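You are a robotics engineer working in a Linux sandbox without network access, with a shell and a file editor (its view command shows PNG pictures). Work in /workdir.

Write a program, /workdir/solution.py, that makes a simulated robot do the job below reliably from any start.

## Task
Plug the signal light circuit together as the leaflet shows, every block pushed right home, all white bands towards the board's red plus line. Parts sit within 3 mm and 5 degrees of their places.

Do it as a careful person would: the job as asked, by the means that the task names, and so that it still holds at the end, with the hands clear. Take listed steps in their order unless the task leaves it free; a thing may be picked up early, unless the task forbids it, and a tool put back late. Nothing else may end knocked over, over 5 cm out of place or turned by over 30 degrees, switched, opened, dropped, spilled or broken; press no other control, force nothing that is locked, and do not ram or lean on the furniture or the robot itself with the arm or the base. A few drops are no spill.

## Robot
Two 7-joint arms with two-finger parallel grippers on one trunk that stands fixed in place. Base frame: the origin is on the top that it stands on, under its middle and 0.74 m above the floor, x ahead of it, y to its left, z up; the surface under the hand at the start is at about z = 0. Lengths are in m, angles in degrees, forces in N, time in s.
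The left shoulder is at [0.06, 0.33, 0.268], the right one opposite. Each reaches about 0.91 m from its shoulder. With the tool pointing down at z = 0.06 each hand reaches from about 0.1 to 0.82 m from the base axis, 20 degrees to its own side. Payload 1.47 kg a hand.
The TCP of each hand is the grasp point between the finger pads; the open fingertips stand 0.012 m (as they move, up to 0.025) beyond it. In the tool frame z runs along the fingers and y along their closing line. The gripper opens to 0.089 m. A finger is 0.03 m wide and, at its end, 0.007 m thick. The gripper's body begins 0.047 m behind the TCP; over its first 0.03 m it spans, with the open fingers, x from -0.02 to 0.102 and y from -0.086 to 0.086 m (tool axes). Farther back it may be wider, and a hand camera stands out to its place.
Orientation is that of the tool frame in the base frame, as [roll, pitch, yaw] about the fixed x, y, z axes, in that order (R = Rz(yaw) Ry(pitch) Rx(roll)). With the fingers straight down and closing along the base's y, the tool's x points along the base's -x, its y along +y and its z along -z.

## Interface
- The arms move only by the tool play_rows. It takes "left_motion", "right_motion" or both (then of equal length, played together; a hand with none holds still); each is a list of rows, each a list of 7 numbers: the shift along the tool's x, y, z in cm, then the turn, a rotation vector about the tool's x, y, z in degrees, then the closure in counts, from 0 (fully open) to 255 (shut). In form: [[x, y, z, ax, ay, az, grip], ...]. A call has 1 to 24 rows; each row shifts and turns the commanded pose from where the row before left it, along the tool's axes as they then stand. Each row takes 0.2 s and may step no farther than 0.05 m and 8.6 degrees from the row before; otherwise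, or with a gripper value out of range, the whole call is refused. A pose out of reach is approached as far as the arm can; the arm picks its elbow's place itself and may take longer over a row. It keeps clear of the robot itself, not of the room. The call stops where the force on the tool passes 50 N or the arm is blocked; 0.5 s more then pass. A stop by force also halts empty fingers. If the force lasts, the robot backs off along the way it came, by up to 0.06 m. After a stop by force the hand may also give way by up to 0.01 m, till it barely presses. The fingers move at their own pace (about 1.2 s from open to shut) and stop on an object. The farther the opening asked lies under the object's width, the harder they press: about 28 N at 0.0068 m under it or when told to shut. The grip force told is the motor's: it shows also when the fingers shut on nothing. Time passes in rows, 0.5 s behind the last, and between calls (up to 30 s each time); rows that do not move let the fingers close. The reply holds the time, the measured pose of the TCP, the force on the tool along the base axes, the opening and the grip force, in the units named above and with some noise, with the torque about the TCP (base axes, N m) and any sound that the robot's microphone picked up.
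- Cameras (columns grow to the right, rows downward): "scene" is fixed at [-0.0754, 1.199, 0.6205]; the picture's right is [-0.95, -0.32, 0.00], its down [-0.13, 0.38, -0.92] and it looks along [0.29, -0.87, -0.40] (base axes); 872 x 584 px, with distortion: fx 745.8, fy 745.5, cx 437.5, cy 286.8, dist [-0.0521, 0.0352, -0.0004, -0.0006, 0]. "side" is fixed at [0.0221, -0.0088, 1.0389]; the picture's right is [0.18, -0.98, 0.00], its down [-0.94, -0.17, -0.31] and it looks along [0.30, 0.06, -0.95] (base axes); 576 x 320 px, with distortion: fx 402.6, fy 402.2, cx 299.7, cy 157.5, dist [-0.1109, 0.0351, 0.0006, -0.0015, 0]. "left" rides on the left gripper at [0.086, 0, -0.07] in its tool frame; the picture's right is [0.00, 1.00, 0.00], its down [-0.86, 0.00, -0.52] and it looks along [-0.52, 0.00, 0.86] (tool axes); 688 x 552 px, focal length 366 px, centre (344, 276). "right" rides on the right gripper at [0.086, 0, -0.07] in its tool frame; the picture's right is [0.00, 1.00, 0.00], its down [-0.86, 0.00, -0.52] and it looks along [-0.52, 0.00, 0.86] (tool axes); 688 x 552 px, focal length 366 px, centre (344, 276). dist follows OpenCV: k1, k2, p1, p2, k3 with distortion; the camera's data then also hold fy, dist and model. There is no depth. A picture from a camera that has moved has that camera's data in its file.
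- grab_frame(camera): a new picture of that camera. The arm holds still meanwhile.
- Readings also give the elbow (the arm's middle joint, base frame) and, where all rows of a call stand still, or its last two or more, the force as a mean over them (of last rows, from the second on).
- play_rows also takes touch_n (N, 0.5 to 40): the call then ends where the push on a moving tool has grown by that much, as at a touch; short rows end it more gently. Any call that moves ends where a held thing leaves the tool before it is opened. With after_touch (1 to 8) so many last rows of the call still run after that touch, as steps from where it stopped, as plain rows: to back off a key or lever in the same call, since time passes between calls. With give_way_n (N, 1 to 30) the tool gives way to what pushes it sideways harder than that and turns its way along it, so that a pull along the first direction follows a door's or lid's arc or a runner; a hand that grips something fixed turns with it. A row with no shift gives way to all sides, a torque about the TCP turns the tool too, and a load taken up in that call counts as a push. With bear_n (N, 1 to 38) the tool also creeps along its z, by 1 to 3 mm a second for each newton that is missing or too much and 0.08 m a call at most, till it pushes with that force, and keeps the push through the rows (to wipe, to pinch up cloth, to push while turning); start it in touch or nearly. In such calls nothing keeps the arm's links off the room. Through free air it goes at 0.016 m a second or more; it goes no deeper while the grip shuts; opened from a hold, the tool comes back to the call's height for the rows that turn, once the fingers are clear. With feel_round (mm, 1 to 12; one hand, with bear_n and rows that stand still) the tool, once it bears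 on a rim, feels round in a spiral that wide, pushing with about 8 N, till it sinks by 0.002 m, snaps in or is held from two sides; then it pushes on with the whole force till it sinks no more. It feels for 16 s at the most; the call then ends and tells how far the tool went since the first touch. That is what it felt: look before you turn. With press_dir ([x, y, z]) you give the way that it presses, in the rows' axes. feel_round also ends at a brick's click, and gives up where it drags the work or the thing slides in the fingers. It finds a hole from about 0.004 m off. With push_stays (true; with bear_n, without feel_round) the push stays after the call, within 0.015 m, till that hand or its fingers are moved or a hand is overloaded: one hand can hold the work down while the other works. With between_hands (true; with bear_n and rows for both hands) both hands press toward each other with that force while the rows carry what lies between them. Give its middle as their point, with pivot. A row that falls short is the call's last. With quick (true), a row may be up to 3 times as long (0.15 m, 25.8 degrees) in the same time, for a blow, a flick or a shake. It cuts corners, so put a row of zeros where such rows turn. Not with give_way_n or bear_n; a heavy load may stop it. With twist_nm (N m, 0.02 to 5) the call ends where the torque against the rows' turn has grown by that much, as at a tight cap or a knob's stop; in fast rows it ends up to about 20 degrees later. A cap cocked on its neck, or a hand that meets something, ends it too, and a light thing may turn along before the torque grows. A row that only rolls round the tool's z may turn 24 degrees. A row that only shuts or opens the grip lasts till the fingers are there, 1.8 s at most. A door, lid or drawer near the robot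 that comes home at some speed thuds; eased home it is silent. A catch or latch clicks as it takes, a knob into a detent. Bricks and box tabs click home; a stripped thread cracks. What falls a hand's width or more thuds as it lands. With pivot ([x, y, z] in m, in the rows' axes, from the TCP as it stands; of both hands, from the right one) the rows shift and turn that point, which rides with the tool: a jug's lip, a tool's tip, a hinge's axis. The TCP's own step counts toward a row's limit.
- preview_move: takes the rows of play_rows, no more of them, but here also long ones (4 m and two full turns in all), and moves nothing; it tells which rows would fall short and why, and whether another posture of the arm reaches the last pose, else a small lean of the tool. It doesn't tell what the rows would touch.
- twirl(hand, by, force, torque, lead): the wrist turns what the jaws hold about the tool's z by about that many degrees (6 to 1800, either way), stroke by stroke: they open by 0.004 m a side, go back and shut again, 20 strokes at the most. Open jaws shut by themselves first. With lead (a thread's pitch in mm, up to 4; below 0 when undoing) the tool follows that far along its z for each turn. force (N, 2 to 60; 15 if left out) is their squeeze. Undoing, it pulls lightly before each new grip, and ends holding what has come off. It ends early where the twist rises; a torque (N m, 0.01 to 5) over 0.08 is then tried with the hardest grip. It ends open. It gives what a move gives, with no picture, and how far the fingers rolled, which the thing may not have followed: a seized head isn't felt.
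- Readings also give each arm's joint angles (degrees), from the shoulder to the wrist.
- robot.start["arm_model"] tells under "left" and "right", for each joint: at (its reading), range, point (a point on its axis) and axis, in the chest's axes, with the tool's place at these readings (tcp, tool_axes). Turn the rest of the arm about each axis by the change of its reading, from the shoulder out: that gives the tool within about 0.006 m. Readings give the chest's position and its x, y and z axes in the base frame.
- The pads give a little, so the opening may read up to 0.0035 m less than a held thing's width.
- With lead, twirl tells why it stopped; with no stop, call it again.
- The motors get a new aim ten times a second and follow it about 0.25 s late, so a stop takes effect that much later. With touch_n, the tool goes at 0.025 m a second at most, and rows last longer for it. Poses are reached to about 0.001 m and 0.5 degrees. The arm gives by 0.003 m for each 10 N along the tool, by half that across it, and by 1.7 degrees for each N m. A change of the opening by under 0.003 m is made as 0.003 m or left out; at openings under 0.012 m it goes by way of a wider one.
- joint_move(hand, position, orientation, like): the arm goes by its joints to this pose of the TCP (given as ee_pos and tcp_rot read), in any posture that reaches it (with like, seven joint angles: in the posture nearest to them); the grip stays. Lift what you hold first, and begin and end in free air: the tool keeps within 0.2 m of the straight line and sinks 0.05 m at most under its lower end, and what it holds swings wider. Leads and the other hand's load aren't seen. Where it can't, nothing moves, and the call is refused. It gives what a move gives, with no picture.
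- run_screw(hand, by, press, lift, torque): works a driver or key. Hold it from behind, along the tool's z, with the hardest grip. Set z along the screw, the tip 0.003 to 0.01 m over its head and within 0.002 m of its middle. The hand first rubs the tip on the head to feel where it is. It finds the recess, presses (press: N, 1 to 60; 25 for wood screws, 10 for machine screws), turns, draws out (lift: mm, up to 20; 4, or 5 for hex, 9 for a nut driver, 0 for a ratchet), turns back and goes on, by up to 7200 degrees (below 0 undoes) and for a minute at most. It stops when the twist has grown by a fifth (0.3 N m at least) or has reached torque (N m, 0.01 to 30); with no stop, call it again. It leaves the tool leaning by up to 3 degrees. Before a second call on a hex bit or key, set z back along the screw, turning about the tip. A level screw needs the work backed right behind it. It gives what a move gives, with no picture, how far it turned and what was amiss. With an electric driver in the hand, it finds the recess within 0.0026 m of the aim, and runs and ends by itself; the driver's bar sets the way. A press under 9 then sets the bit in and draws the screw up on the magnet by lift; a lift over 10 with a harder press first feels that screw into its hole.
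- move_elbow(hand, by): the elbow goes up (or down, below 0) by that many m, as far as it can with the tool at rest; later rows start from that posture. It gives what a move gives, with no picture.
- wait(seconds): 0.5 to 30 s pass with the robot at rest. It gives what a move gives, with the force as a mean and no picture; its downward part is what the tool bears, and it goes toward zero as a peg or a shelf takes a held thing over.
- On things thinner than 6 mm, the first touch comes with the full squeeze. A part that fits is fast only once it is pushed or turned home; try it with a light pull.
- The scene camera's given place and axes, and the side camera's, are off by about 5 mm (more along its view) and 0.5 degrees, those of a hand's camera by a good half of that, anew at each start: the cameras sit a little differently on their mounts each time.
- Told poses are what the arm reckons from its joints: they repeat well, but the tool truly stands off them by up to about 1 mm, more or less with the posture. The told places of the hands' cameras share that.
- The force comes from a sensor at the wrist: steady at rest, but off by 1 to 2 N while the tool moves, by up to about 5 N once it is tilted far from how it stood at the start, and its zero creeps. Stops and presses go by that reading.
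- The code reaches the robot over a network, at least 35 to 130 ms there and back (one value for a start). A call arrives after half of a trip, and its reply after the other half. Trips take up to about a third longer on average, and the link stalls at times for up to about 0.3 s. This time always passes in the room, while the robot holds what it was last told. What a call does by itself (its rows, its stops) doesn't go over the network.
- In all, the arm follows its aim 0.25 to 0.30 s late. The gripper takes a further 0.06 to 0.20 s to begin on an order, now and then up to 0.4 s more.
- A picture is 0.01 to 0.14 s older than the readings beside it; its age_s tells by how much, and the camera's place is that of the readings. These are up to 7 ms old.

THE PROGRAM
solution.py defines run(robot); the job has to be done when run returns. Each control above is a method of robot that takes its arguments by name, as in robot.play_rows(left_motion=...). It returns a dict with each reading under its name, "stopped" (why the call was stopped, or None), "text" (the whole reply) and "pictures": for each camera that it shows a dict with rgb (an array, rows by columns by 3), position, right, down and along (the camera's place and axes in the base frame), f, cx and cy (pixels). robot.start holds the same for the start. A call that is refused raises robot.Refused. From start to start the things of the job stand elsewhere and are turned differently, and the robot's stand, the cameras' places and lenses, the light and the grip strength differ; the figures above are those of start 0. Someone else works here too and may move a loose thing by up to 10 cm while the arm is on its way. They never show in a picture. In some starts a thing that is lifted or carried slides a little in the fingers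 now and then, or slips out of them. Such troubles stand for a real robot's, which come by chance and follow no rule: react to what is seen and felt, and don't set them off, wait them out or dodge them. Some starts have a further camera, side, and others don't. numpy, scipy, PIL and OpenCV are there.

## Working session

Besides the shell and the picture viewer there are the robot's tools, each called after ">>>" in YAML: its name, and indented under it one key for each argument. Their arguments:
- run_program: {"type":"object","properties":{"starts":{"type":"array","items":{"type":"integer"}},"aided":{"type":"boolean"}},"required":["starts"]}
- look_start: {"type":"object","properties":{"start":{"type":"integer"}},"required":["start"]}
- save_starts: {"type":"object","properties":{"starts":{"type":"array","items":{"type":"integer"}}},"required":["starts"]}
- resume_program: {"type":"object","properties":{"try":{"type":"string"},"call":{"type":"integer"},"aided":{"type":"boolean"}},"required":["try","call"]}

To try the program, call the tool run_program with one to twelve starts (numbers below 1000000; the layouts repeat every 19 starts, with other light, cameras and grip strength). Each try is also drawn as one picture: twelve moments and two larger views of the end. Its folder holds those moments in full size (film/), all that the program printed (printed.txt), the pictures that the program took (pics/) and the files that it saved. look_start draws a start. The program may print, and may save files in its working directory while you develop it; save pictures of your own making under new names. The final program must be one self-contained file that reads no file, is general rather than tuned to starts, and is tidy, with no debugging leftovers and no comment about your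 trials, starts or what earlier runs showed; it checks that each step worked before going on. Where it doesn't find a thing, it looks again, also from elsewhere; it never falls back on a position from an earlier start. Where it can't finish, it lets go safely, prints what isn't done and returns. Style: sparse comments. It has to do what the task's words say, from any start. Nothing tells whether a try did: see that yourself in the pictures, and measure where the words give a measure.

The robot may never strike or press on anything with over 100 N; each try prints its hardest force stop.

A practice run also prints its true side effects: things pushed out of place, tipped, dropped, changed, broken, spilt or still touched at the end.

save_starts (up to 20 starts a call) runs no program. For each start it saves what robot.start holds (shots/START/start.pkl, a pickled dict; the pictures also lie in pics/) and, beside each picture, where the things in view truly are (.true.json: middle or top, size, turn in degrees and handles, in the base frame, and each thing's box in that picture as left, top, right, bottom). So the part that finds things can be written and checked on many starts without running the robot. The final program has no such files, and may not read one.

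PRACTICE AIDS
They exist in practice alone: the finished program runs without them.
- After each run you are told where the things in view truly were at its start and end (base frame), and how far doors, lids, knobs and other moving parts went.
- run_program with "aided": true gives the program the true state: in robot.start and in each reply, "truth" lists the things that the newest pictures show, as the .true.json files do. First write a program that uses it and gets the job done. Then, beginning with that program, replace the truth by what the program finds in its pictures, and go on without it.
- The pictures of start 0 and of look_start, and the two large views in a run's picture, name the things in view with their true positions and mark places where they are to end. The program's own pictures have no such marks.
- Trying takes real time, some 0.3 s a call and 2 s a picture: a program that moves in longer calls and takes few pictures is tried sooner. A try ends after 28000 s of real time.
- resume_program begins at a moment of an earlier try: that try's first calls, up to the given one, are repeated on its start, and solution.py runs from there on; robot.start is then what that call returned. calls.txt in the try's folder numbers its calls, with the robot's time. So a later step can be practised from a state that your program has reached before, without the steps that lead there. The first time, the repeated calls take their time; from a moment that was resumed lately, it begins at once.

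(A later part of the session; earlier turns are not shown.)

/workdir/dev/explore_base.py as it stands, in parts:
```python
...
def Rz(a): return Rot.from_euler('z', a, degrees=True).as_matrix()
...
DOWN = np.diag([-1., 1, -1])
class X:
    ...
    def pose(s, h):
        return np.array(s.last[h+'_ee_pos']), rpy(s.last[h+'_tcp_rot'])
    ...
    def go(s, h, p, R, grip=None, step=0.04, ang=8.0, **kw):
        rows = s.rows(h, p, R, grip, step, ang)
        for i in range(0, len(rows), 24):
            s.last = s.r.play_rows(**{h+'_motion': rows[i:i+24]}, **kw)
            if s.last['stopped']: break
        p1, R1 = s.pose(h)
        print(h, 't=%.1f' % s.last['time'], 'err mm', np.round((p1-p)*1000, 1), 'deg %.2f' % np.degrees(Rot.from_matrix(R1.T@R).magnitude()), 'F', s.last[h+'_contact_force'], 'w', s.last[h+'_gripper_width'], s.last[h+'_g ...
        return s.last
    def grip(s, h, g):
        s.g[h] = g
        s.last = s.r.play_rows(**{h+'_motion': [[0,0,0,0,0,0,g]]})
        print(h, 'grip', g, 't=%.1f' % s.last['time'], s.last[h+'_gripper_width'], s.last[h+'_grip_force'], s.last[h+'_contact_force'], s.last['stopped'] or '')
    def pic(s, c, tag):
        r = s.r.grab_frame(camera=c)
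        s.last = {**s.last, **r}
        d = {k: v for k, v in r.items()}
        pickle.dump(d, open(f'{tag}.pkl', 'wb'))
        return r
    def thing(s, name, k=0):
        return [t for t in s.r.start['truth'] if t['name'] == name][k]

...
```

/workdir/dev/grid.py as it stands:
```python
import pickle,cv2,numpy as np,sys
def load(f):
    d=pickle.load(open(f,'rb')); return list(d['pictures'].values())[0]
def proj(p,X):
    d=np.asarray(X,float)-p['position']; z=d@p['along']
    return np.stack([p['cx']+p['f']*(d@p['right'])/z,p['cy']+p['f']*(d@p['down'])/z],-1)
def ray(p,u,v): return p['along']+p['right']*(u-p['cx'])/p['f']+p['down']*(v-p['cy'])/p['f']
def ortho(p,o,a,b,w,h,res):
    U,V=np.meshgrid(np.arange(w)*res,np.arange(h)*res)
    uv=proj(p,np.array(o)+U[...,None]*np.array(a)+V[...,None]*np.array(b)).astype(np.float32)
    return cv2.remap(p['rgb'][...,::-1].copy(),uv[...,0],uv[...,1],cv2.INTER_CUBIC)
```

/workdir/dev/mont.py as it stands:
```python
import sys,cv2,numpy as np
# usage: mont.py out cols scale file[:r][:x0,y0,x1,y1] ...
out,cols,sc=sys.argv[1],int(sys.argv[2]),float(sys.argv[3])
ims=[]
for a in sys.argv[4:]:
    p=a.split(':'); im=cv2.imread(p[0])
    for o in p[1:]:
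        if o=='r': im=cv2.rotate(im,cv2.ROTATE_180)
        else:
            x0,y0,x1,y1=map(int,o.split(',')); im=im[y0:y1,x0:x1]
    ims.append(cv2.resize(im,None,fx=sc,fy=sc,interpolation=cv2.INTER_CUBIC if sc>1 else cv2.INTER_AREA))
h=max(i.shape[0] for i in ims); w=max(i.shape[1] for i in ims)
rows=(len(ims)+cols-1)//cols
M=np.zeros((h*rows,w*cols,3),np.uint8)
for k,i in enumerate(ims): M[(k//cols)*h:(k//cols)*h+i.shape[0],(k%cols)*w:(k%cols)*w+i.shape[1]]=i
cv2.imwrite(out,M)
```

View /tmp/m.png

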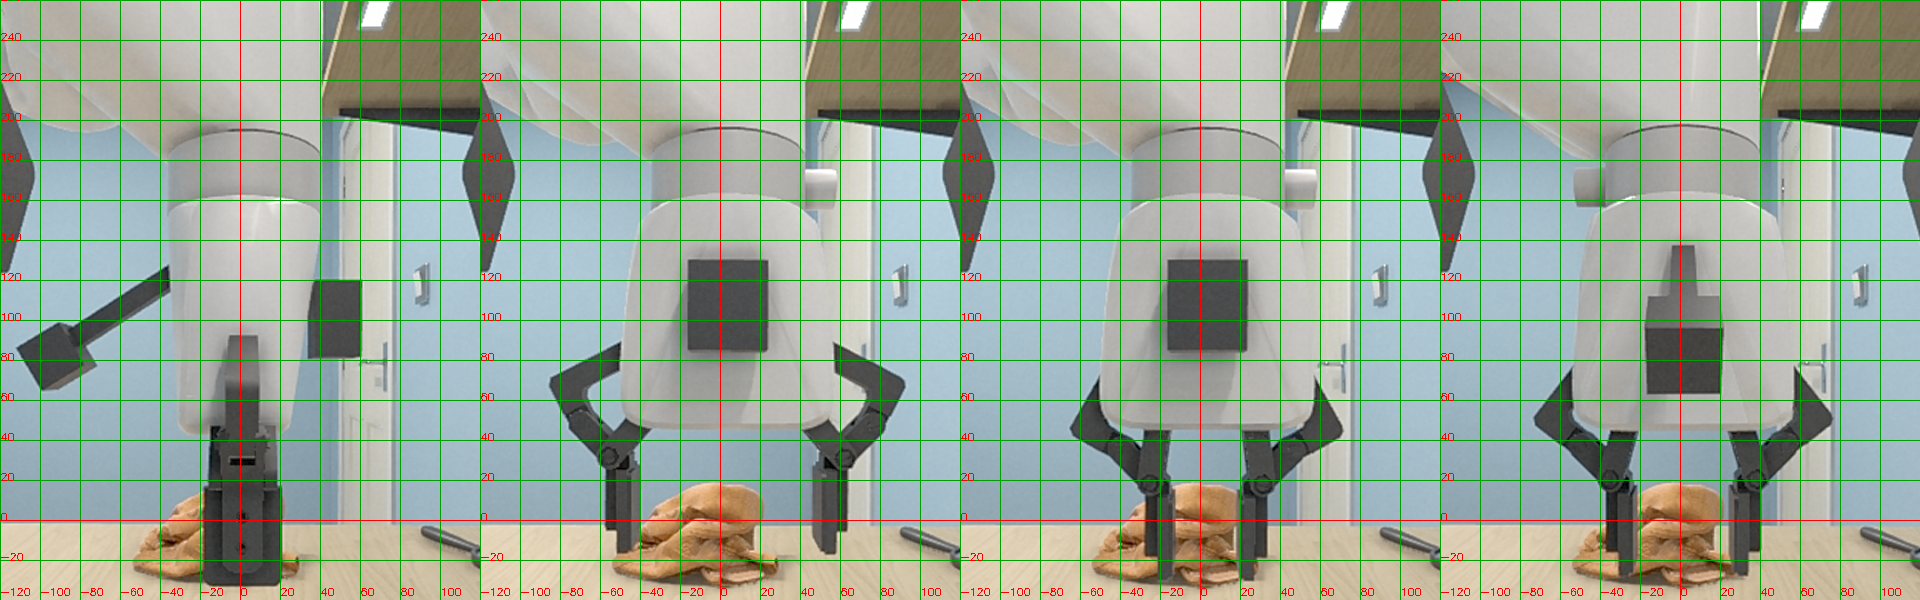

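View /tmp/m2.png

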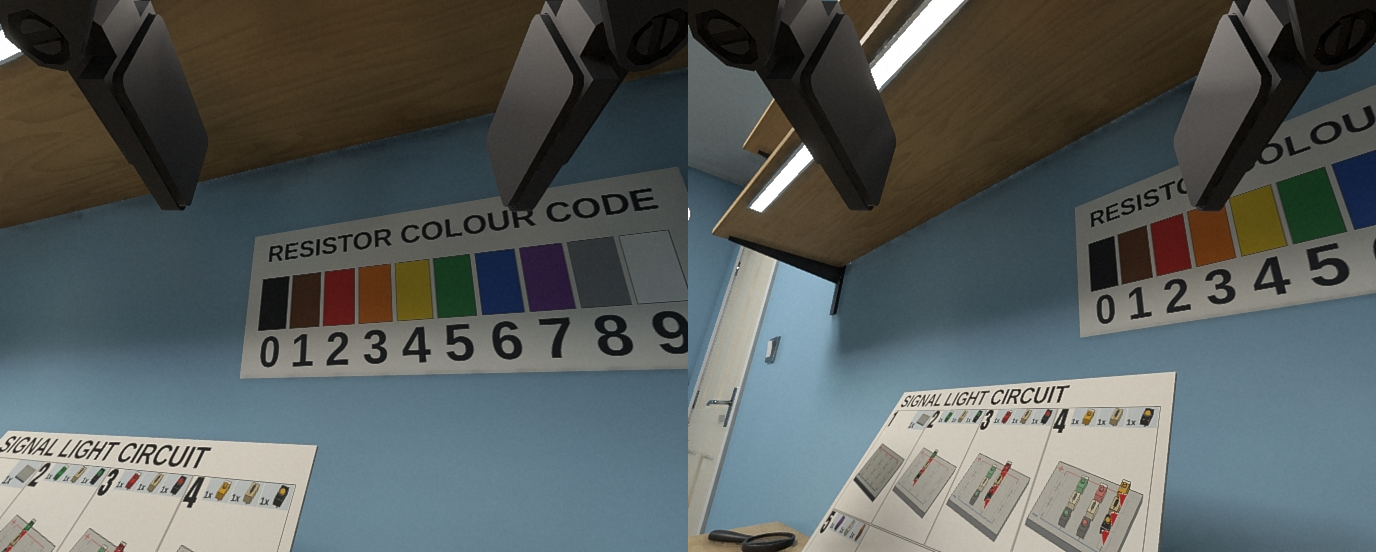

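```bash
cd /workdir; python3 - <<'E'
import sys; sys.path.insert(0,'dev')
from grid import *
a=[load(f'runs/004_start0/{t}.pkl') for t in('up1','up2')]
g=load('runs/004_start0/g_side.pkl')
def r(p,u,v): return ray(p,687-u,551-v)
def line(obs):
    A=[];b=[]
    for p,d in obs:
        n=np.array([d[2],-d[0]]); n/=np.linalg.norm(n); A.append(n); b.append(n@p['position'][[0,2]])
    return np.linalg.lstsq(np.array(A),np.array(b),rcond=None)[0]
print('junction',line([(a[0],r(a[0],0,228)),(a[0],r(a[0],688,68)),(a[1],r(a[1],157,265)),(a[1],r(a[1],688,12))]))
def gr(X,Z): return np.array([0.33+X/1000,0.25,0.16+Z/1000])-g['position']
def tri(obs):
    A=np.zeros((3,3));b=np.zeros(3)
    for p,d in obs:
        d=d/np.linalg.norm(d); M=np.eye(3)-np.outer(d,d); A+=M; b+=M@p['position']
    return np.linalg.solve(A,b)
print('corner',tri([(a[1],r(a[1],25,236)),(g,gr(40,203))]))
print('lamp end',tri([(a[1],r(a[1],66,211)),(g,gr(66,246))]))
print('leaflet top right',tri([(a[0],r(a[0],316,445)),(a[1],r(a[1],487,373))]))
print('poster bl',tri([(a[0],r(a[0],241,378)),(a[1],r(a[1],393,336))]))
p1=load('runs/003_start0/pole1.pkl'); p2=load('runs/003_start0/pole2.pkl')
cv2.imwrite('/tmp/m.png',np.hstack([p['rgb'][:,:,::-1] for p in (p1,p2)]))
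print('arm front corners',tri([(p1,ray(p1,320,822)),(p2,ray(p2,378,273))]) if 0 else '')
# pixel coordinates taken from the montage
print('plate front',tri([(p1,ray(p1,343,805-552+8)),(p2,ray(p2,1062-688,822-552))]))
print('pole foot',tri([(p1,ray(p1,342,858-552)),(p2,ray(p2,990-688,848-552))]))
print('pole up',line([(p1,ray(p1,344,551)),(p2,ray(p2,937-688,551))]), )
for v,u in ((551,937-688),(400,970-688)):
    d=ray(p2,u,v); t=-p2['position'][1]/d[1]; print('pole y=0',p2['position']+t*d)
for u,v in ((343,758-552),(301,790-552),(385,790-552)):
    d=ray(p1,u,v); t=-p1['position'][2]/d[2]; print('foot',p1['position']+t*d)
for u,v in ((583,775-552),(102,775-552),(344,820-552)):
    d=ray(p1,u,v); t=-p1['position'][2]/d[2]; print('flange/table edge',p1['position']+t*d)
l=load('runs/002_start0/leaf2.pkl')
for u,v in ((91,338),(634,356)):
    d=r(l,u,v); t=-l['position'][2]/d[2]; print('leaf bottom',l['position']+t*d)
E
```

```text
junction [0.73020462 0.62453439]
corner [0.44483634 0.79695146 0.621447  ]
lamp end [0.47109089 0.58500544 0.61652268]
leaflet top right [ 0.64853662 -0.14639682  0.2632001 ]
poster bl [0.7456378  0.00188311 0.32938028]
arm front corners 
plate front [0.08526748 0.00217303 0.10707731]
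pole foot [-0.00382167  0.00400425  0.09990008]
pole up [-0.06585007  0.30801166]
pole y=0 [-0.05708887  0.          0.30642517]
pole y=0 [-2.91571760e-02 -2.77555756e-17  1.94260175e-01]
foot [0.04763312 0.00269419 0.        ]
foot [-0.0050952   0.05463018  0.        ]
foot [-0.00565801 -0.04837908  0.        ]
flange/table edge [ 0.01926712 -0.27737897  0.        ]
flange/table edge [0.02235192 0.28452734 0.        ]
flange/table edge [-0.06642461  0.00225481  0.        ]
leaf bottom [0.5173682  0.28298252 0.        ]
leaf bottom [ 0.4976131  -0.14692446  0.        ]
```

```bash
cd /workdir; python3 - <<'E'
import sys; sys.path.insert(0,'dev')
from grid import *
p=load('runs/002_start0/board1.pkl')
a=np.radians(-94); ex=np.array([np.cos(a),np.sin(a),0]); ey=np.array([-np.sin(a),np.cos(a),0])
c=np.array([0.365,0.12,0.028])
im=ortho(p,c-0.15*ex+0.12*ey,ex,-ey,1200,960,0.00025)
for k in range(0,1200,40): cv2.line(im,(k,0),(k,12),(0,0,255),1); cv2.putText(im,str((k-600)//4),(k,25),0,0.35,(0,0,255))
for k in range(0,960,40): cv2.line(im,(0,k),(12,k),(0,0,255),1); cv2.putText(im,str((480-k)//4),(14,k),0,0.35,(0,0,255))
cv2.imwrite('/tmp/m.png',im)
g=cv2.cvtColor(im,cv2.COLOR_BGR2GRAY).astype(np.float32)
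bh=cv2.morphologyEx(cv2.GaussianBlur(g,(0,0),2),cv2.MORPH_BLACKHAT,cv2.getStructuringElement(cv2.MORPH_ELLIPSE,(31,31)))
op=cv2.morphologyEx(bh,cv2.MORPH_OPEN,cv2.getStructuringElement(cv2.MORPH_ELLIPSE,(11,11)))
n,lab,st,ce=cv2.connectedComponentsWithStats((op>35).astype(np.uint8))
pts=[((x-600)/4,(480-y)/4,s[4]) for (x,y),s in zip(ce[1:],st[1:]) if 80<s[4]<500 and abs(x-600)<440 and abs(y-480)<290]
for q in sorted(pts,key=lambda q:(round(q[0]/30),q[1])): print(np.round(q,1))
E
```

```text
[-95.  -61.7 299. ]
[-95.1 -42.2 377. ]
[-95.  -32.8  89. ]
[-95.  -19.5 111. ]
[-95.2  -9.5 420. ]
[-95.2   9.6 413. ]
[-95.1  19.1 142. ]
[-95.1  32.6 137. ]
[-95.3  42.5 432. ]
[-95.4  61.7 417. ]
[-95.2  70.9 132. ]
[-25.  -61.3 324. ]
[-25.  -41.9 319. ]
[-25.1 -32.6 104. ]
[-25.  -19.2  89. ]
[-25.2  -9.2 413. ]
[-25.2  10.  419. ]
[-25.3  19.2 116. ]
[-25.2  32.8 116. ]
[-25.3  42.8 414. ]
[-25.4  62.1 419. ]
[-25.5  71.  125. ]
[ 36.  -61.1 333. ]
[ 35.8 -41.6 201. ]
[ 35.9 -19.  120. ]
[ 35.9  -9.  407. ]
[ 35.8  10.2 416. ]
[35.8 33.  89. ]
[ 35.7  43.1 405. ]
[ 35.6  62.2 388. ]
[35.5 71.5 89. ]
[ 97.2 -60.9 360. ]
[ 97.1 -41.8 204. ]
[ 97.  -18.8  89. ]
[ 97.   -8.7 411. ]
[ 96.9  10.5 403. ]
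[ 96.8  20.  111. ]
[ 96.6  33.2 108. ]
[ 96.8  43.3 408. ]
[ 96.8  62.5 396. ]
[96.5 71.8 89. ]
```

View /tmp/m.png

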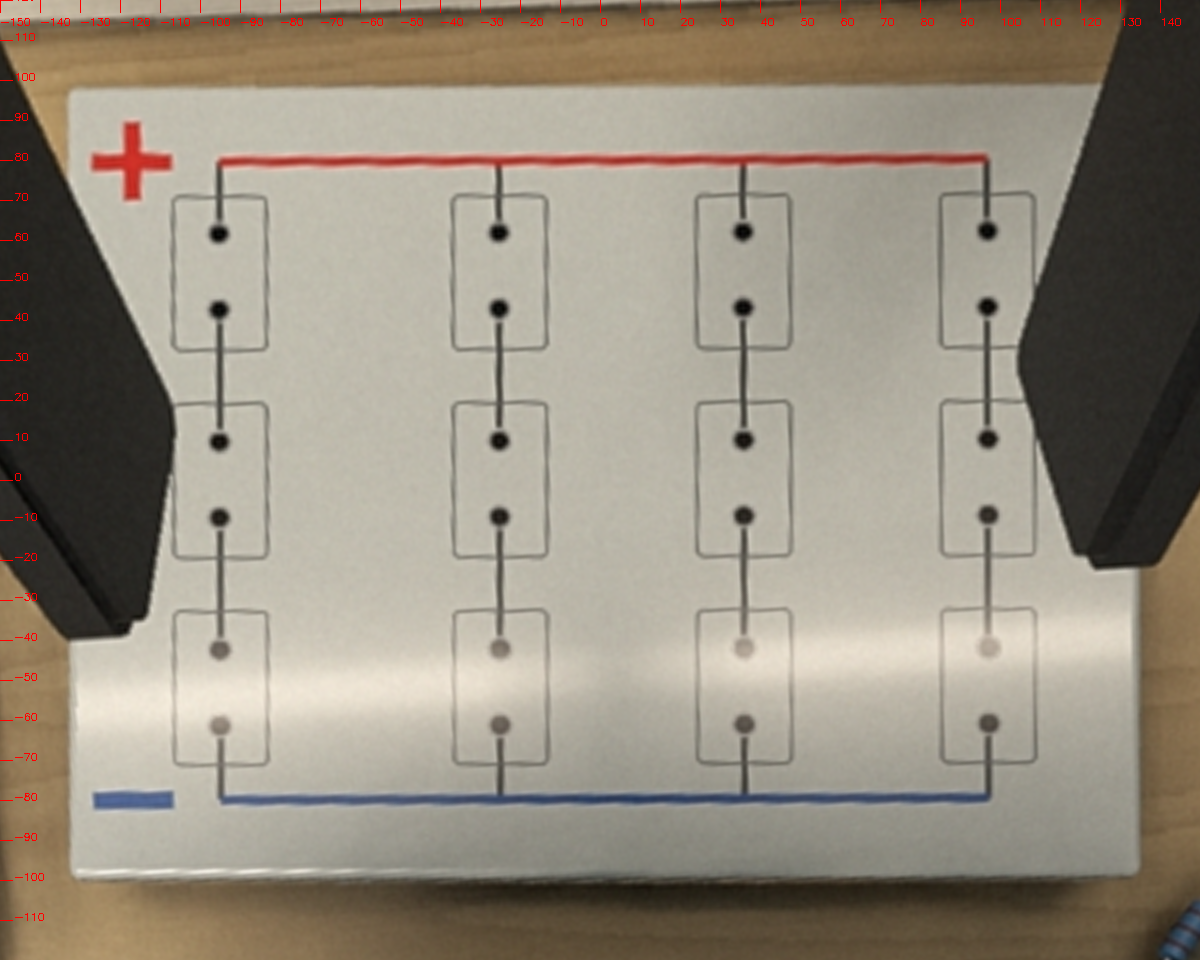

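```bash
cd /workdir; cat > dev/e4.py <<'E'
def show(x,n):
    for t in x.last.get('truth',[]):
        if t['name']==n: print('   truth',t['centre'],t['yaw'],t['tilt'])
def run(robot):
    x = X(robot); h='right'
    b=x.thing('plug-in board'); B=Rz(b['yaw']); bc=np.array(b['centre'])
    t=x.thing('green light block'); c=np.array(t['centre']); R=Rz(t['yaw']+90)@DOWN
    x.go('left',[0.35,0.45,0.2],DOWN)
    x.go(h,[c[0],c[1],0.12],R,grip=140)
    x.pic(h,'a0')
    x.go(h,[c[0],c[1],0.051],R,step=0.02)
    x.pic(h,'a1')
    x.grip(h,255)
    x.pic(h,'a2')
    for z in (0.054,0.06,0.07,0.1):
        x.go(h,[c[0],c[1],z],R,step=0.01)
    x.pic(h,'a3'); show(x,'green light block'); show(x,'blue block rack')
    s=bc+B@[-0.026,0.052,0]; R=Rz(b['yaw']+90)@DOWN
    x.go(h,[s[0],s[1],0.1],R)
    x.pic(h,'a4')
    for off in ([0,0.004],[0,0.003],[0,0.002],[0,0.001],[0,-0.001],[0,-0.002],[0,-0.003],[0.003,0],[0.002,0],[-0.002,0],[-0.003,0],[0,0]):
        print('off',off)
        x.go(h,[s[0]+off[0],s[1]+off[1],0.077],R,step=0.02)
        x.go(h,[s[0]+off[0],s[1]+off[1],0.077],R,step=0.02)
        x.go(h,[s[0]+off[0],s[1]+off[1],0.052],R,step=0.002,touch_n=6)
        print(x.last['right_ee_pos'],x.last['right_torque'])
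        if x.last['right_ee_pos'][2]<0.06: break
    x.pic(h,'a5'); show(x,'green light block')
    for k in range(7):
        p,_=x.pose(h)
        x.last=robot.play_rows(right_motion=[[0,0,0.15,0,0,0,255],[0,0,0,0,0,0,255],[0,0,0,0,0,0,255]])
        print(x.last['right_ee_pos'],x.last['right_contact_force'],x.last['right_torque'],x.last['stopped'],[l for l in x.last['text'].split('\n') if ':' not in l or 'sound' in l])
        if abs(x.last['right_contact_force'][2])>36: break
    x.pic(h,'a6'); show(x,'green light block')
    x.grip(h,140)
    x.pic(h,'a7'); show(x,'green light block')
    x.go(h,[s[0],s[1],0.1],R)
    x.pic(h,'a8'); show(x,'green light block')
E
cat dev/explore_base.py dev/e4.py > solution.py
```

```text
(no output)
```

>>> run_program:
  starts: [0]
  aided: true

```text
start 0: the program ran to its end; ended at 68 s after 63 calls; force stops 0; side effects: none; picture: runs/005_start0/film.png
truly, at the start (base frame, m): plug-in board middle [0.365, 0.12, 0.014], turned -94.0 degrees; battery block middle [0.261, -0.17, 0.047], turned -89.0 degrees; fuse block middle [0.335, 0.397, 0.029], turned -90.0 degrees; link block middle [0.358, -0.22, 0.011], turned 110.0 degrees; green button block middle [0.277, 0.397, 0.029], turned -90.0 degrees; resistor block middle [0.393, 0.333, 0.029], turned -90.0 degrees; green light block middle [0.376, -0.104, 0.033], turned -89.0 degrees; red button block middle [0.45, -0.186, 0.011], turned -55.0 degrees; resistor block middle [0.23, -0.041, 0.011], turned -129.0 degrees; red light block middle [0.212, 0.338, 0.011], turned -117.0 degrees; yellow button block middle [0.318, -0.105, 0.029], turned -89.0 degrees; resistor block middle [0.335, 0.333, 0.029], turned -90.0 degrees; yellow light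 block middle [0.483, 0.402, 0.011], turned -27.0 degrees; black block rack middle [0.335, 0.365, 0.011], turned -90.0 degrees; signal circuit leaflet middle [0.598, 0.066, 0.133], turned -92.0 degrees; blue block rack middle [0.318, -0.137, 0.011], turned -89.0 degrees
truly, at the end (base frame, m): plug-in board middle [0.365, 0.12, 0.014], turned -94.0 degrees; battery block middle [0.261, -0.17, 0.047], turned -89.0 degrees; fuse block middle [0.335, 0.397, 0.029], turned -90.0 degrees; link block middle [0.358, -0.22, 0.011], turned 110.0 degrees; green button block middle [0.277, 0.397, 0.029], turned -90.0 degrees; resistor block middle [0.393, 0.333, 0.029], turned -90.0 degrees; green light block middle [0.419, 0.142, 0.044], turned -94.0 degrees; red button block middle [0.45, -0.186, 0.011], turned -55.0 degrees; resistor block middle [0.23, -0.041, 0.011], turned -129.0 degrees; red light block middle [0.212, 0.338, 0.011], turned -117.0 degrees; yellow button block middle [0.318, -0.105, 0.029], turned -89.0 degrees; resistor block middle [0.335, 0.333, 0.029], turned -90.0 degrees; yellow light block middle [0.483, 0.402, 0.011], turned -27.0 degrees; signal circuit leaflet middle [0.598, 0.066, 0.133], turned -92.0 degrees; black block rack middle [0.335, 0.365, 0.011], turned -90.0 degrees; orange t-shirt middle [0.289, 0.697, 0.031], its own corners (two of the hem, then the upper outer ends) [[0.321, 0.708, 0.009], [0.295, 0.715, 0.001], [0.231, 0.783, 0.001], [0.316, 0.597, 0.002]], the middle of its top edge [0.245, 0.68, 0.002], 21% lying open
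t t=47.0 err mm [-0.3  0.3 -0.3] deg 0.35 F [0.2, -0.2, -0.5] w 0.0209 28.1 q [37.4, 34.6, 18.4, 96.7, -13.0, 50.8, -114.7]  
right t=49.0 err mm [ 1.1 -0.  18.5] deg 0.46 F [1.9, 0.7, 0.4] w 0.0209 28.1 q [37.7, 35.0, 18.1, 97.1, -13.9, 49.8, -114.4] stopped in row 7 (right hand): the force on the tool changed by as much as was asked; the commanded pose now lies on the row's line, as far along as the tool got 
[0.4178, 0.1423, 0.0705] [0.07, -0.01, -0.01]
off [-0.003, 0]
right t=49.8 err mm [-1.8 -0.2  0. ] deg 0.52 F [0.4, -0.2, 0.0] w 0.0209 27.3 q [37.6, 34.5, 18.5, 96.7, -13.2, 51.3, -114.2]  
right t=50.6 err mm [ 0.2  0.7 -0.1] deg 0.30 F [0.4, -0.1, -0.1] w 0.0209 28.3 q [37.6, 34.5, 18.4, 96.7, -13.6, 50.9, -114.5]  
right t=52.5 err mm [ 1.7 -0.  19. ] deg 0.33 F [2.7, -0.2, 0.4] w 0.0209 27.8 q [37.6, 35.1, 18.3, 96.9, -14.0, 50.1, -114.3] stopped in row 7 (right hand): the force on the tool changed by as much as was asked; the commanded pose now lies on the row's line, as far along as the tool got 
[0.4174, 0.1423, 0.071] [-0.01, -0.07, 0.0]
off [0, 0]
right t=53.3 err mm [-1.7 -0.   0. ] deg 0.41 F [0.3, 0.2, -0.2] w 0.0209 27.7 q [37.0, 34.6, 18.9, 96.6, -13.2, 51.0, -115.0]  
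right t=54.1 err mm [ 0.5 -0.3  0.1] deg 0.54 F [0.3, 0.3, -0.8] w 0.0209 27.9 q [37.0, 34.8, 18.7, 96.3, -13.2, 51.1, -114.8]  
right t=56.3 err mm [-0.3  0.4 16.9] deg 0.37 F [-0.1, -0.3, 0.8] w 0.0209 28.2 q [37.5, 35.5, 18.4, 96.7, -14.2, 50.0, -114.3] stopped in row 8 (right hand): the force on the tool changed by as much as was asked; the commanded pose now lies on the row's line, as far along as the tool got 
[0.4184, 0.1427, 0.0689] [-0.03, 0.07, 0.01]
   truth [0.419, 0.142, 0.05] -94.0 0
[0.4185, 0.1428, 0.0685] [-0.7, -1.2, 3.1] [-0.08, 0.08, 0.01] None []
[0.4185, 0.1427, 0.0679] [-1.1, -2.2, 4.5] [-0.07, 0.11, 0.01] None []
[0.4183, 0.1426, 0.067] [-1.9, -2.9, 6.2] [-0.11, 0.08, 0.01] None []
[0.4184, 0.1427, 0.064] [-0.6, -1.7, 3.6] [-0.03, 0.09, 0.0] None []
[0.4184, 0.1427, 0.0638] [-1.2, -2.4, 5.6] [-0.07, 0.11, 0.01] None []
[0.4184, 0.1427, 0.0635] [-1.7, -3.3, 7.1] [-0.08, 0.14, 0.01] None []
[0.4186, 0.1428, 0.0627] [-2.4, -4.5, 9.5] [-0.11, 0.18, 0.01] None []
   truth [0.419, 0.143, 0.044] -94.0 0
right grip 140 t=66.7 0.04 0.2 [0.2, -0.5, 0.0] 
   truth [0.419, 0.142, 0.044] -94.0 0
right t=67.5 err mm [ 0.5 -0.3 -5.6] deg 0.45 F [0.5, -0.3, -0.2] w 0.04 0.0 q [36.5, 33.4, 19.5, 95.6, -13.0, 53.4, -114.8]  
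   truth [0.419, 0.142, 0.044] -94.0 0
```

```bash
cd /workdir; sed -e 's/ q \[[^]]*\]//' $(ls -d runs/* | tail -1)/printed.txt | cut -c1-250
```

```text
left t=1.4 err mm [-0.5  0.2 -0.2] deg 0.22 F [0.1, 0.2, -0.1] w 0.0887 0.1  
right t=3.5 err mm [-0.1 -0.8 -0.1] deg 0.14 F [-0.2, -0.4, -0.3] w 0.04 0.0  
right t=5.0 err mm [-0.3  0.2  0.6] deg 0.24 F [0.1, 0.1, -0.2] w 0.04 0.0  
right grip 255 t=6.5 0.0209 28.1 [0.2, 0.0, -0.2] 
right t=7.4 err mm [0. 0. 0.] deg 0.50 F [0.1, -0.3, 0.3] w 0.0209 28.1  
right t=8.2 err mm [ 0.6 -0.1 -0.1] deg 0.54 F [0.2, -0.1, -0.4] w 0.0209 27.5  
right t=9.2 err mm [-0.7  0.5  0. ] deg 0.24 F [0.2, 0.0, -0.3] w 0.0209 27.9  
right t=10.7 err mm [ 0.8 -0.3 -0.2] deg 0.45 F [0.1, 0.0, -0.4] w 0.0209 28.0  
   truth [0.377, -0.104, 0.081] -89.0 0
   truth [0.318, -0.137, 0.011] -89.0 0
right t=12.8 err mm [-0.9  0.4  0. ] deg 0.14 F [0.1, 0.0, -0.1] w 0.0209 27.7  
off [0, 0.004]
right t=13.9 err mm [0.4 0.3 0.4] deg 0.10 F [0.4, 0.1, -0.2] w 0.0209 27.3  
right t=14.7 err mm [0.1 0.3 0.5] deg 0.10 F [0.1, 0.0, -0.2] w 0.0209 28.4  
right t=16.6 err mm [ 0.  -0.  20.2] deg 0.14 F [-0.1, 0.0, 0.0] w 0.0209 27.8 stopped in row 6 (right hand): the force on the tool changed by as much as was asked; the commanded pose now lies on the row's line, as far along as the tool got 
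[0.4187, 0.1463, 0.0722] [-0.01, -0.01, 0.0]
off [0, 0.003]
right t=17.4 err mm [-0.8 -0.3 -0.3] deg 0.10 F [-0.1, -0.3, -0.1] w 0.0209 28.2  
right t=18.2 err mm [ 0.6  0.1 -0.3] deg 0.10 F [-0.1, -0.2, -0.3] w 0.0209 27.9  
right t=20.0 err mm [ 1.   0.9 20.3] deg 0.10 F [0.0, -0.1, 0.6] w 0.0209 28.1 stopped in row 6 (right hand): the force on the tool changed by as much as was asked; the commanded pose now lies on the row's line, as far along as the tool got 
[0.4197, 0.1462, 0.0723] [0.0, 0.0, 0.0]
off [0, 0.002]
right t=21.0 err mm [-0.6 -0.8 -0.2] deg 0.10 F [0.0, 0.2, -0.2] w 0.0209 27.5  
right t=21.8 err mm [-0.4 -0.6  0. ] deg 0.10 F [0.0, 0.2, -0.4] w 0.0209 28.2  
right t=23.7 err mm [-0.1 -0.8 19. ] deg 0.45 F [0.0, -0.6, 0.4] w 0.0209 27.6 stopped in row 6 (right hand): the force on the tool changed by as much as was asked; the commanded pose now lies on the row's line, as far along as the tool got 
[0.4186, 0.1435, 0.071] [-0.03, 0.05, 0.01]
off [0, 0.001]
right t=24.5 err mm [-0.6  0.9 -0.1] deg 0.24 F [-0.2, -0.2, -0.7] w 0.0209 27.8  
right t=25.3 err mm [-0.1 -0.   0.1] deg 0.24 F [0.0, -0.3, -0.4] w 0.0209 28.1  
right t=27.2 err mm [ 0.4 -0.4 18.6] deg 0.32 F [-0.7, -0.4, 0.0] w 0.0209 27.7 stopped in row 7 (right hand): the force on the tool changed by as much as was asked; the commanded pose now lies on the row's line, as far along as the tool got 
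[0.4191, 0.1429, 0.0706] [-0.04, 0.03, 0.0]
off [0, -0.001]
right t=28.0 err mm [-0.3  0.4  0.3] deg 0.24 F [-0.2, 0.2, -0.3] w 0.0209 27.7  
right t=28.9 err mm [-0.1  0.4  0.3] deg 0.22 F [-0.2, 0.2, -0.3] w 0.0209 27.9  
right t=31.1 err mm [ 0.2  1.2 15.8] deg 0.14 F [-0.1, 2.1, 0.9] w 0.0209 27.6 stopped in row 8 (right hand): the force on the tool changed by as much as was asked; the commanded pose now lies on the row's line, as far along as the tool got 
[0.4189, 0.1425, 0.0678] [0.09, 0.08, 0.02]
off [0, -0.002]
right t=32.1 err mm [-0.3 -1.4 -0.2] deg 0.32 F [0.1, 0.0, -0.2] w 0.0209 28.4  
right t=32.9 err mm [ 0.8 -0.  -0.3] deg 0.55 F [0.6, -0.3, -0.3] w 0.0209 28.0  
right t=34.7 err mm [-0.1  1.  18.9] deg 0.33 F [0.2, 1.4, 0.4] w 0.0209 27.6 stopped in row 6 (right hand): the force on the tool changed by as much as was asked; the commanded pose now lies on the row's line, as far along as the tool got 
[0.4186, 0.1413, 0.0709] [0.06, 0.03, 0.01]
off [0, -0.003]
right t=35.7 err mm [ 0.3 -1.3 -0.3] deg 0.24 F [0.3, -0.2, -0.3] w 0.0209 27.7  
right t=36.5 err mm [-0.3  1.  -0.1] deg 0.46 F [0.3, -0.2, -0.1] w 0.0209 28.2  
right t=38.4 err mm [ 0.5  0.7 20.4] deg 0.42 F [-0.1, -0.1, 0.8] w 0.0209 27.9 stopped in row 6 (right hand): the force on the tool changed by as much as was asked; the commanded pose now lies on the row's line, as far along as the tool got 
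[0.4192, 0.14, 0.0724] [0.0, 0.04, 0.0]
off [0.003, 0]
right t=39.2 err mm [-0.6 -0.8 -0.3] deg 0.44 F [0.2, 0.1, -0.4] w 0.0209 27.6  
right t=40.1 err mm [-0.3  1.   0.4] deg 0.30 F [0.5, -0.1, -0.2] w 0.0209 28.0  
right t=42.0 err mm [ 0.1  0.5 20.1] deg 0.30 F [0.5, -0.2, 0.6] w 0.0209 27.8 stopped in row 6 (right hand): the force on the tool changed by as much as was asked; the commanded pose now lies on the row's line, as far along as the tool got 
[0.4218, 0.1428, 0.0721] [-0.01, 0.07, 0.0]
off [0.002, 0]
right t=42.8 err mm [-0.3 -0.8 -0.1] deg 0.41 F [0.0, -0.2, -0.2] w 0.0209 28.0  
right t=43.6 err mm [-0.3  0.7  0.5] deg 0.30 F [0.3, -0.6, -0.1] w 0.0209 28.2  
right t=45.3 err mm [-0.7  0.8 19.4] deg 0.36 F [-0.3, -0.1, 0.1] w 0.0209 28.0 stopped in row 5 (right hand): the force on the tool changed by as much as was asked; the commanded pose now lies on the row's line, as far along as the tool got 
[0.42, 0.1431, 0.0714] [-0.04, 0.08, 0.0]
off [-0.002, 0]
right t=46.2 err mm [ 1.3 -0.5  0.3] deg 0.41 F [0.2, 0.1, -0.2] w 0.0209 27.5  
right t=47.0 err mm [-0.3  0.3 -0.3] deg 0.35 F [0.2, -0.2, -0.5] w 0.0209 28.1  
right t=49.0 err mm [ 1.1 -0.  18.5] deg 0.46 F [1.9, 0.7, 0.4] w 0.0209 28.1 stopped in row 7 (right hand): the force on the tool changed by as much as was asked; the commanded pose now lies on the row's line, as far along as the tool got 
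[0.4178, 0.1423, 0.0705] [0.07, -0.01, -0.01]
off [-0.003, 0]
right t=49.8 err mm [-1.8 -0.2  0. ] deg 0.52 F [0.4, -0.2, 0.0] w 0.0209 27.3  
right t=50.6 err mm [ 0.2  0.7 -0.1] deg 0.30 F [0.4, -0.1, -0.1] w 0.0209 28.3  
right t=52.5 err mm [ 1.7 -0.  19. ] deg 0.33 F [2.7, -0.2, 0.4] w 0.0209 27.8 stopped in row 7 (right hand): the force on the tool changed by as much as was asked; the commanded pose now lies on the row's line, as far along as the tool got 
[0.4174, 0.1423, 0.071] [-0.01, -0.07, 0.0]
off [0, 0]
right t=53.3 err mm [-1.7 -0.   0. ] deg 0.41 F [0.3, 0.2, -0.2] w 0.0209 27.7  
right t=54.1 err mm [ 0.5 -0.3  0.1] deg 0.54 F [0.3, 0.3, -0.8] w 0.0209 27.9  
right t=56.3 err mm [-0.3  0.4 16.9] deg 0.37 F [-0.1, -0.3, 0.8] w 0.0209 28.2 stopped in row 8 (right hand): the force on the tool changed by as much as was asked; the commanded pose now lies on the row's line, as far along as the tool got 
[0.4184, 0.1427, 0.0689] [-0.03, 0.07, 0.01]
   truth [0.419, 0.142, 0.05] -94.0 0
[0.4185, 0.1428, 0.0685] [-0.7, -1.2, 3.1] [-0.08, 0.08, 0.01] None []
[0.4185, 0.1427, 0.0679] [-1.1, -2.2, 4.5] [-0.07, 0.11, 0.01] None []
[0.4183, 0.1426, 0.067] [-1.9, -2.9, 6.2] [-0.11, 0.08, 0.01] None []
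[0.4184, 0.1427, 0.064] [-0.6, -1.7, 3.6] [-0.03, 0.09, 0.0] None []
[0.4184, 0.1427, 0.0638] [-1.2, -2.4, 5.6] [-0.07, 0.11, 0.01] None []
[0.4184, 0.1427, 0.0635] [-1.7, -3.3, 7.1] [-0.08, 0.14, 0.01] None []
[0.4186, 0.1428, 0.0627] [-2.4, -4.5, 9.5] [-0.11, 0.18, 0.01] None []
   truth [0.419, 0.143, 0.044] -94.0 0
right grip 140 t=66.7 0.04 0.2 [0.2, -0.5, 0.0] 
   truth [0.419, 0.142, 0.044] -94.0 0
right t=67.5 err mm [ 0.5 -0.3 -5.6] deg 0.45 F [0.5, -0.3, -0.2] w 0.04 0.0  
   truth [0.419, 0.142, 0.044] -94.0 0
```

```bash
cd /workdir; ls runs/005_start0/pics/*.png | tr '\n' ' '; python3 dev/mont.py /tmp/m.png 3 1.5 $(ls runs/005_start0/pics/0*_right.png | sed -n '2p;4p;5p;6p;8p;10p' | sed 's/$/:150,200,540,552/')
cat > dev/e5.py <<'E'
def show(x,n):
    for t in x.last.get('truth',[]):
        if t['name']==n: print('   truth',t['centre'],t['yaw'],t['tilt'])
def rep(x,h='right'):
    print('t=%.1f'%x.last['time'],x.last[h+'_ee_pos'],x.last[h+'_tcp_rot'],x.last[h+'_contact_force'],x.last[h+'_torque'],x.last[h+'_gripper_width'],[l for l in x.last['text'].split('\n') if not l.startswith(('left_','right_','chest','time','right joints','truth'))])
def run(robot):
    x = X(robot); h='right'
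    b=x.thing('plug-in board'); B=Rz(b['yaw']); bc=np.array(b['centre'])
    x.go('left',[0.35,0.45,0.2],DOWN)
    for name,slot,mode in (('green light block',[-0.026,0.052,0],0),('yellow button block',[0.096,-0.052,0],1),('battery block',[-0.096,-0.052,0],2)):
        t=x.thing(name); c=np.array(t['centre']); R=Rz(t['yaw']+90)@DOWN
        dz=0.035 if mode==2 else 0
        x.go(h,[c[0],c[1],0.14],R,grip=140)
        x.go(h,[c[0],c[1],0.051+dz],R,step=0.02)
        x.grip(h,255)
        x.go(h,[c[0],c[1],0.13+dz],R,step=0.02)
        x.pic(h,'b0%d'%mode)
        s=bc+B@slot; R=Rz(b['yaw']+90)@DOWN
        x.go(h,[s[0],s[1],0.13+dz],R)
        x.go(h,[s[0],s[1]+0.001*mode,0.075+dz],R,step=0.02)
        x.pic(h,'b1%d'%mode)
        if mode==0:
            for k in range(16):
                x.last=robot.play_rows(right_motion=[[0,0,0.2,0,0,0,255],[0,0,0,0,0,0,255],[0,0,0,0,0,0,255]]); rep(x)
                if abs(x.last['right_contact_force'][2])>34: break
        elif mode==1:
            x.last=robot.play_rows(right_motion=[[0,0,0.2,0,0,0,255]]*16,touch_n=30); rep(x)
        else:
            x.last=robot.play_rows(right_motion=[[0,0,0.2,0,0,0,255]]*4,touch_n=3); rep(x)
            x.last=robot.play_rows(right_motion=[[0,0,0,0,0,0,255]]*12,bear_n=30); rep(x)
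        x.pic(h,'b2%d'%mode); show(x,name)
        x.grip(h,140); rep(x)
        x.go(h,[s[0],s[1],0.14],R)
        x.pic(h,'b3%d'%mode); show(x,name); show(x,'plug-in board')
E
cat dev/explore_base.py dev/e5.py > solution.py
```

```text
runs/005_start0/pics/000_left.png runs/005_start0/pics/000_right.png runs/005_start0/pics/000_scene.png runs/005_start0/pics/000_side.png runs/005_start0/pics/003_right.png runs/005_start0/pics/005_right.png runs/005_start0/pics/008_right.png runs/005_start0/pics/014_right.png runs/005_start0/pics/016_right.png runs/005_start0/pics/061_right.png runs/005_start0/pics/070_right.png runs/005_start0/pics/073_right.png runs/005_start0/pics/075_right.png 
```

View /tmp/m.png

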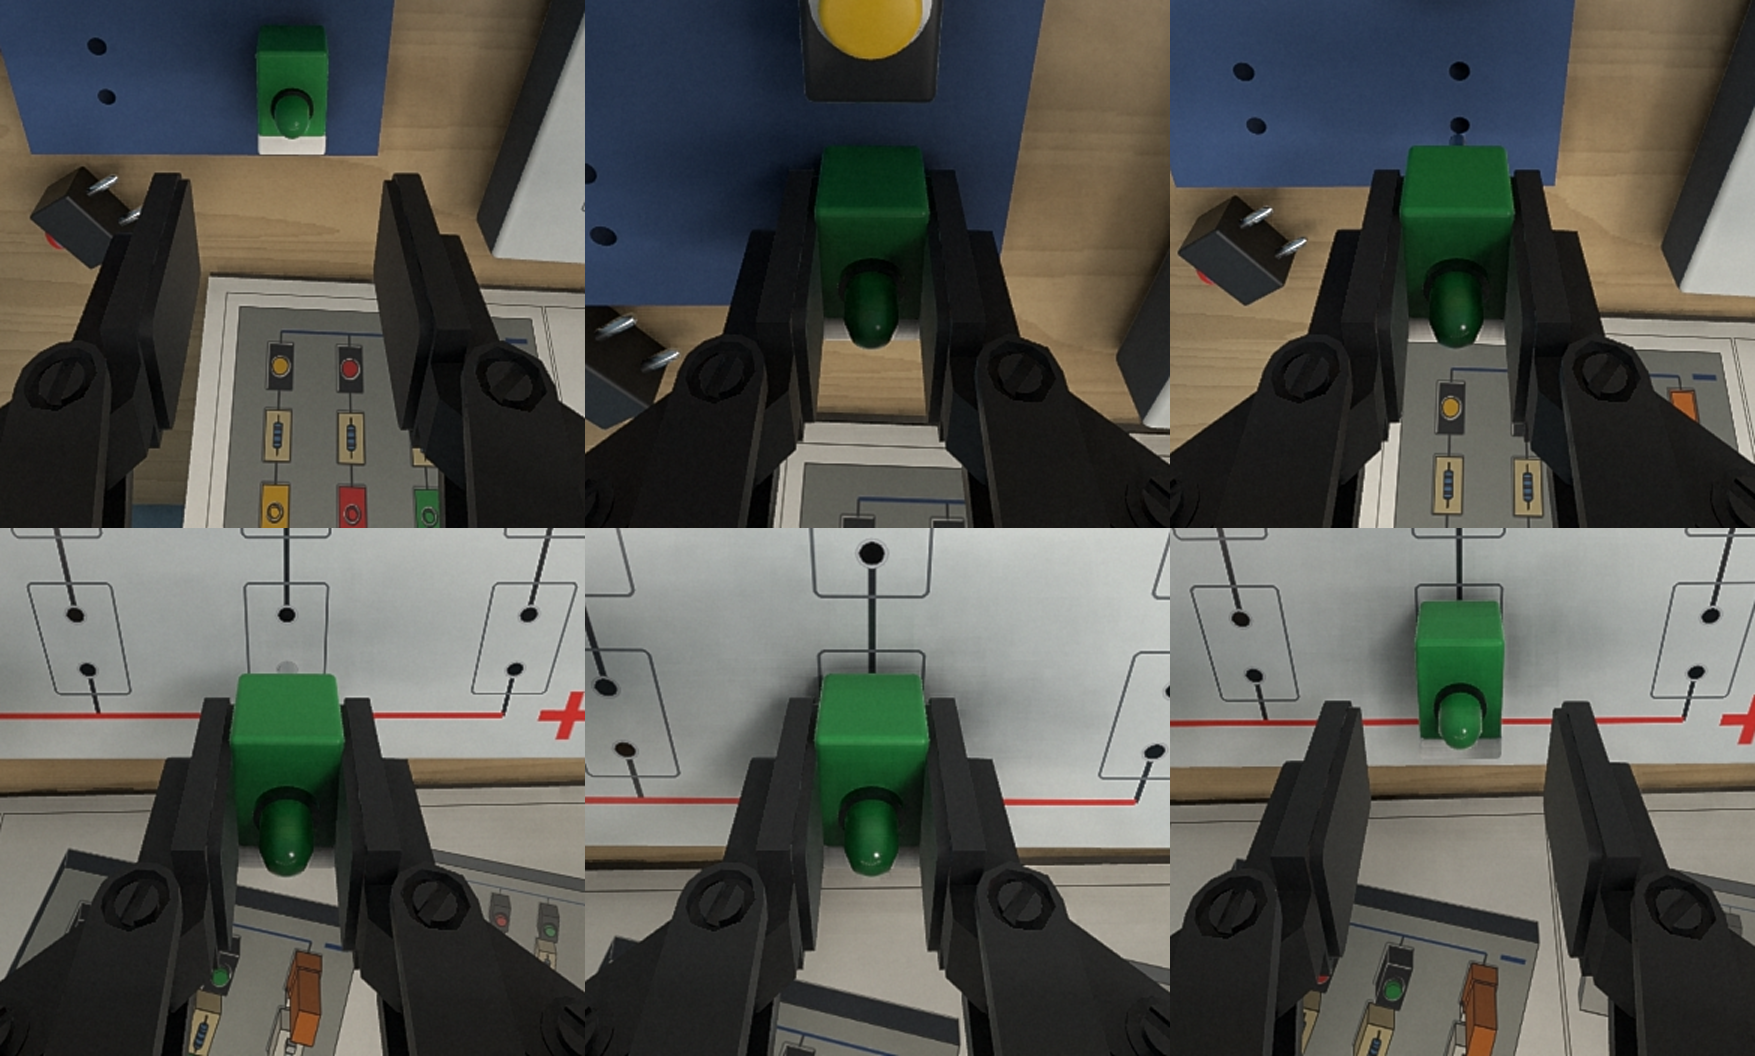

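>>> run_program:
  starts: [0]
  aided: true

```text
start 0: the program ran to its end; ended at 69 s after 56 calls; force stops 0; side effects: signal battery is still touched; picture: runs/006_start0/film.png
truly, at the start (base frame, m): plug-in board middle [0.365, 0.12, 0.014], turned -94.0 degrees; battery block middle [0.261, -0.17, 0.047], turned -89.0 degrees; fuse block middle [0.335, 0.397, 0.029], turned -90.0 degrees; link block middle [0.358, -0.22, 0.011], turned 110.0 degrees; green button block middle [0.277, 0.397, 0.029], turned -90.0 degrees; resistor block middle [0.393, 0.333, 0.029], turned -90.0 degrees; green light block middle [0.376, -0.104, 0.033], turned -89.0 degrees; red button block middle [0.45, -0.186, 0.011], turned -55.0 degrees; resistor block middle [0.23, -0.041, 0.011], turned -129.0 degrees; red light block middle [0.212, 0.338, 0.011], turned -117.0 degrees; yellow button block middle [0.318, -0.105, 0.029], turned -89.0 degrees; resistor block middle [0.335, 0.333, 0.029], turned -90.0 degrees; yellow light block middle [0.483, 0.402, 0.011], turned -27.0 degrees; black block rack middle [0.335, 0.365, 0.011], turned -90.0 degrees; signal circuit leaflet middle [0.598, 0.066, 0.133], turned -92.0 degrees; blue block rack middle [0.318, -0.137, 0.011], turned -89.0 degrees
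truly, at the end (base frame, m): plug-in board middle [0.365, 0.12, 0.014], turned -94.0 degrees; battery block middle [0.319, 0.226, 0.068], turned -94.0 degrees; fuse block middle [0.335, 0.397, 0.029], turned -90.0 degrees; link block middle [0.358, -0.22, 0.011], turned 110.0 degrees; green button block middle [0.277, 0.397, 0.029], turned -90.0 degrees; resistor block middle [0.393, 0.333, 0.029], turned -90.0 degrees; green light block middle [0.419, 0.143, 0.039], turned -94.0 degrees; red button block middle [0.45, -0.186, 0.011], turned -55.0 degrees; resistor block middle [0.23, -0.041, 0.011], turned -129.0 degrees; red light block middle [0.212, 0.338, 0.011], turned -117.0 degrees; yellow button block middle [0.307, 0.031, 0.047], turned -94.0 degrees; resistor block middle [0.335, 0.333, 0.029], turned -90.0 degrees; yellow light block middle [0.483, 0.402, 0.011], turned -27.0 degrees; black block rack middle [0.335, 0.365, 0.011], turned -90.0 degrees; orange t-shirt middle [0.289, 0.697, 0.031], its own corners (two of the hem, then the upper outer ends) [[0.321, 0.708, 0.009], [0.295, 0.715, 0.001], [0.231, 0.783, 0.001], [0.316, 0.597, 0.002]], the middle of its top edge [0.245, 0.68, 0.002], 21% lying open; signal circuit leaflet middle [0.598, 0.066, 0.133], turned -92.0 degrees
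2, -0.1] 
right t=42.4 err mm [ 0.  -0.1 -0.4] deg 0.14 F [0.5, -0.5, -0.6] w 0.0212 27.0 q [26.1, -16.7, 15.2, 151.1, 6.0, 45.1, -144.7]  
right t=43.9 err mm [-0.6 -0.1 -0.5] deg 0.14 F [0.2, -0.2, -0.6] w 0.0212 27.6 q [30.5, 1.3, 25.1, 133.1, -0.7, 45.6, -119.9]  
right t=45.1 err mm [0.2 0.1 0.1] deg 0.00 F [0.3, -0.1, -0.2] w 0.0212 27.9 q [31.0, 8.9, 24.4, 135.3, -6.1, 36.7, -116.0]  
t=48.0 [0.3072, 0.029, 0.0702] [-179.6, -0.2, 176.0] [-0.3, -0.5, 0.1] [-0.08, 0.03, -0.01] 0.0209 ["stopped in row 10 (right hand): the force on the tool changed by as much as was asked; the commanded pose now lies on the row's line, as far along as the tool got"]
   truth [0.307, 0.029, 0.049] -94.0 1
right grip 140 t=49.3 0.04 0.0 [0.2, 0.1, 0.0] 
t=49.3 [0.3072, 0.029, 0.0702] [-179.7, -0.2, 176.0] [0.2, 0.1, 0.0] [-0.03, 0.03, 0.0] 0.04 []
right t=50.4 err mm [-1.4 -1.1  0.1] deg 0.22 F [0.2, 0.3, -0.1] w 0.04 0.0 q [29.7, -0.2, 25.8, 132.8, -0.1, 47.2, -120.4]  
   truth [0.307, 0.031, 0.047] -94.0 7
   truth [0.365, 0.12, 0.014] -94.0 0
right t=52.4 err mm [ 0.3  0.6 -0.6] deg 0.14 F [0.2, 0.1, -0.1] w 0.04 0.0 q [29.1, -38.2, 10.1, 164.9, 7.9, 53.2, -148.8]  
right t=53.6 err mm [ 0.8 -0.6  0.4] deg 0.24 F [0.1, -0.1, 0.0] w 0.04 0.0 q [29.4, -29.0, 10.7, 169.5, 8.4, 39.5, -148.8]  
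right grip 255 t=55.1 0.0176 28.1 [0.1, -0.4, 0.1] 
right t=56.5 err mm [-0.7  1.1  0.1] deg 0.42 F [0.1, -0.3, -1.1] w 0.0176 28.1 q [28.8, -41.6, 10.2, 162.3, 7.5, 58.9, -148.5]  
right t=59.2 err mm [ 2.6 -0.9  0.1] deg 0.42 F [0.1, -0.1, -0.5] w 0.0176 27.8 q [44.2, 32.4, 26.4, 86.4, -15.3, 64.9, -102.0]  
right t=60.4 err mm [-0.4  0.7  0.5] deg 0.37 F [0.0, -0.3, -0.6] w 0.0176 27.9 q [44.6, 36.2, 25.6, 89.9, -17.4, 57.7, -101.0]  
t=61.9 [0.3189, 0.222, 0.1072] [179.7, -0.1, 176.2] [0.3, 0.2, 0.1] [0.0, 0.02, -0.01] 0.0176 ["stopped in row 4 (right hand): the force on the tool changed by as much as was asked; the commanded pose now lies on the row's line, as far along as the tool got"]
t=64.9 [0.3195, 0.2254, 0.1067] [179.9, 0.0, 176.2] [-2.9, -8.8, 30.3] [-0.65, 0.34, -0.01] 0.018 []
   truth [0.319, 0.225, 0.067] -94.0 1
right grip 140 t=67.0 0.0396 0.0 [0.1, -0.3, -0.4] 
t=67.0 [0.3194, 0.2256, 0.1067] [179.8, -0.1, 176.2] [0.1, -0.3, -0.4] [0.04, 0.01, 0.0] 0.0396 []
right t=68.6 err mm [  0.3  -3.4 -20.6] deg 0.30 F [0.0, -0.2, 0.2] w 0.0396 0.1 q [43.6, 34.6, 26.3, 91.0, -17.0, 58.2, -101.4]  
   truth [0.319, 0.226, 0.068] -94.0 1
   truth [0.365, 0.12, 0.014] -94.0 0
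```

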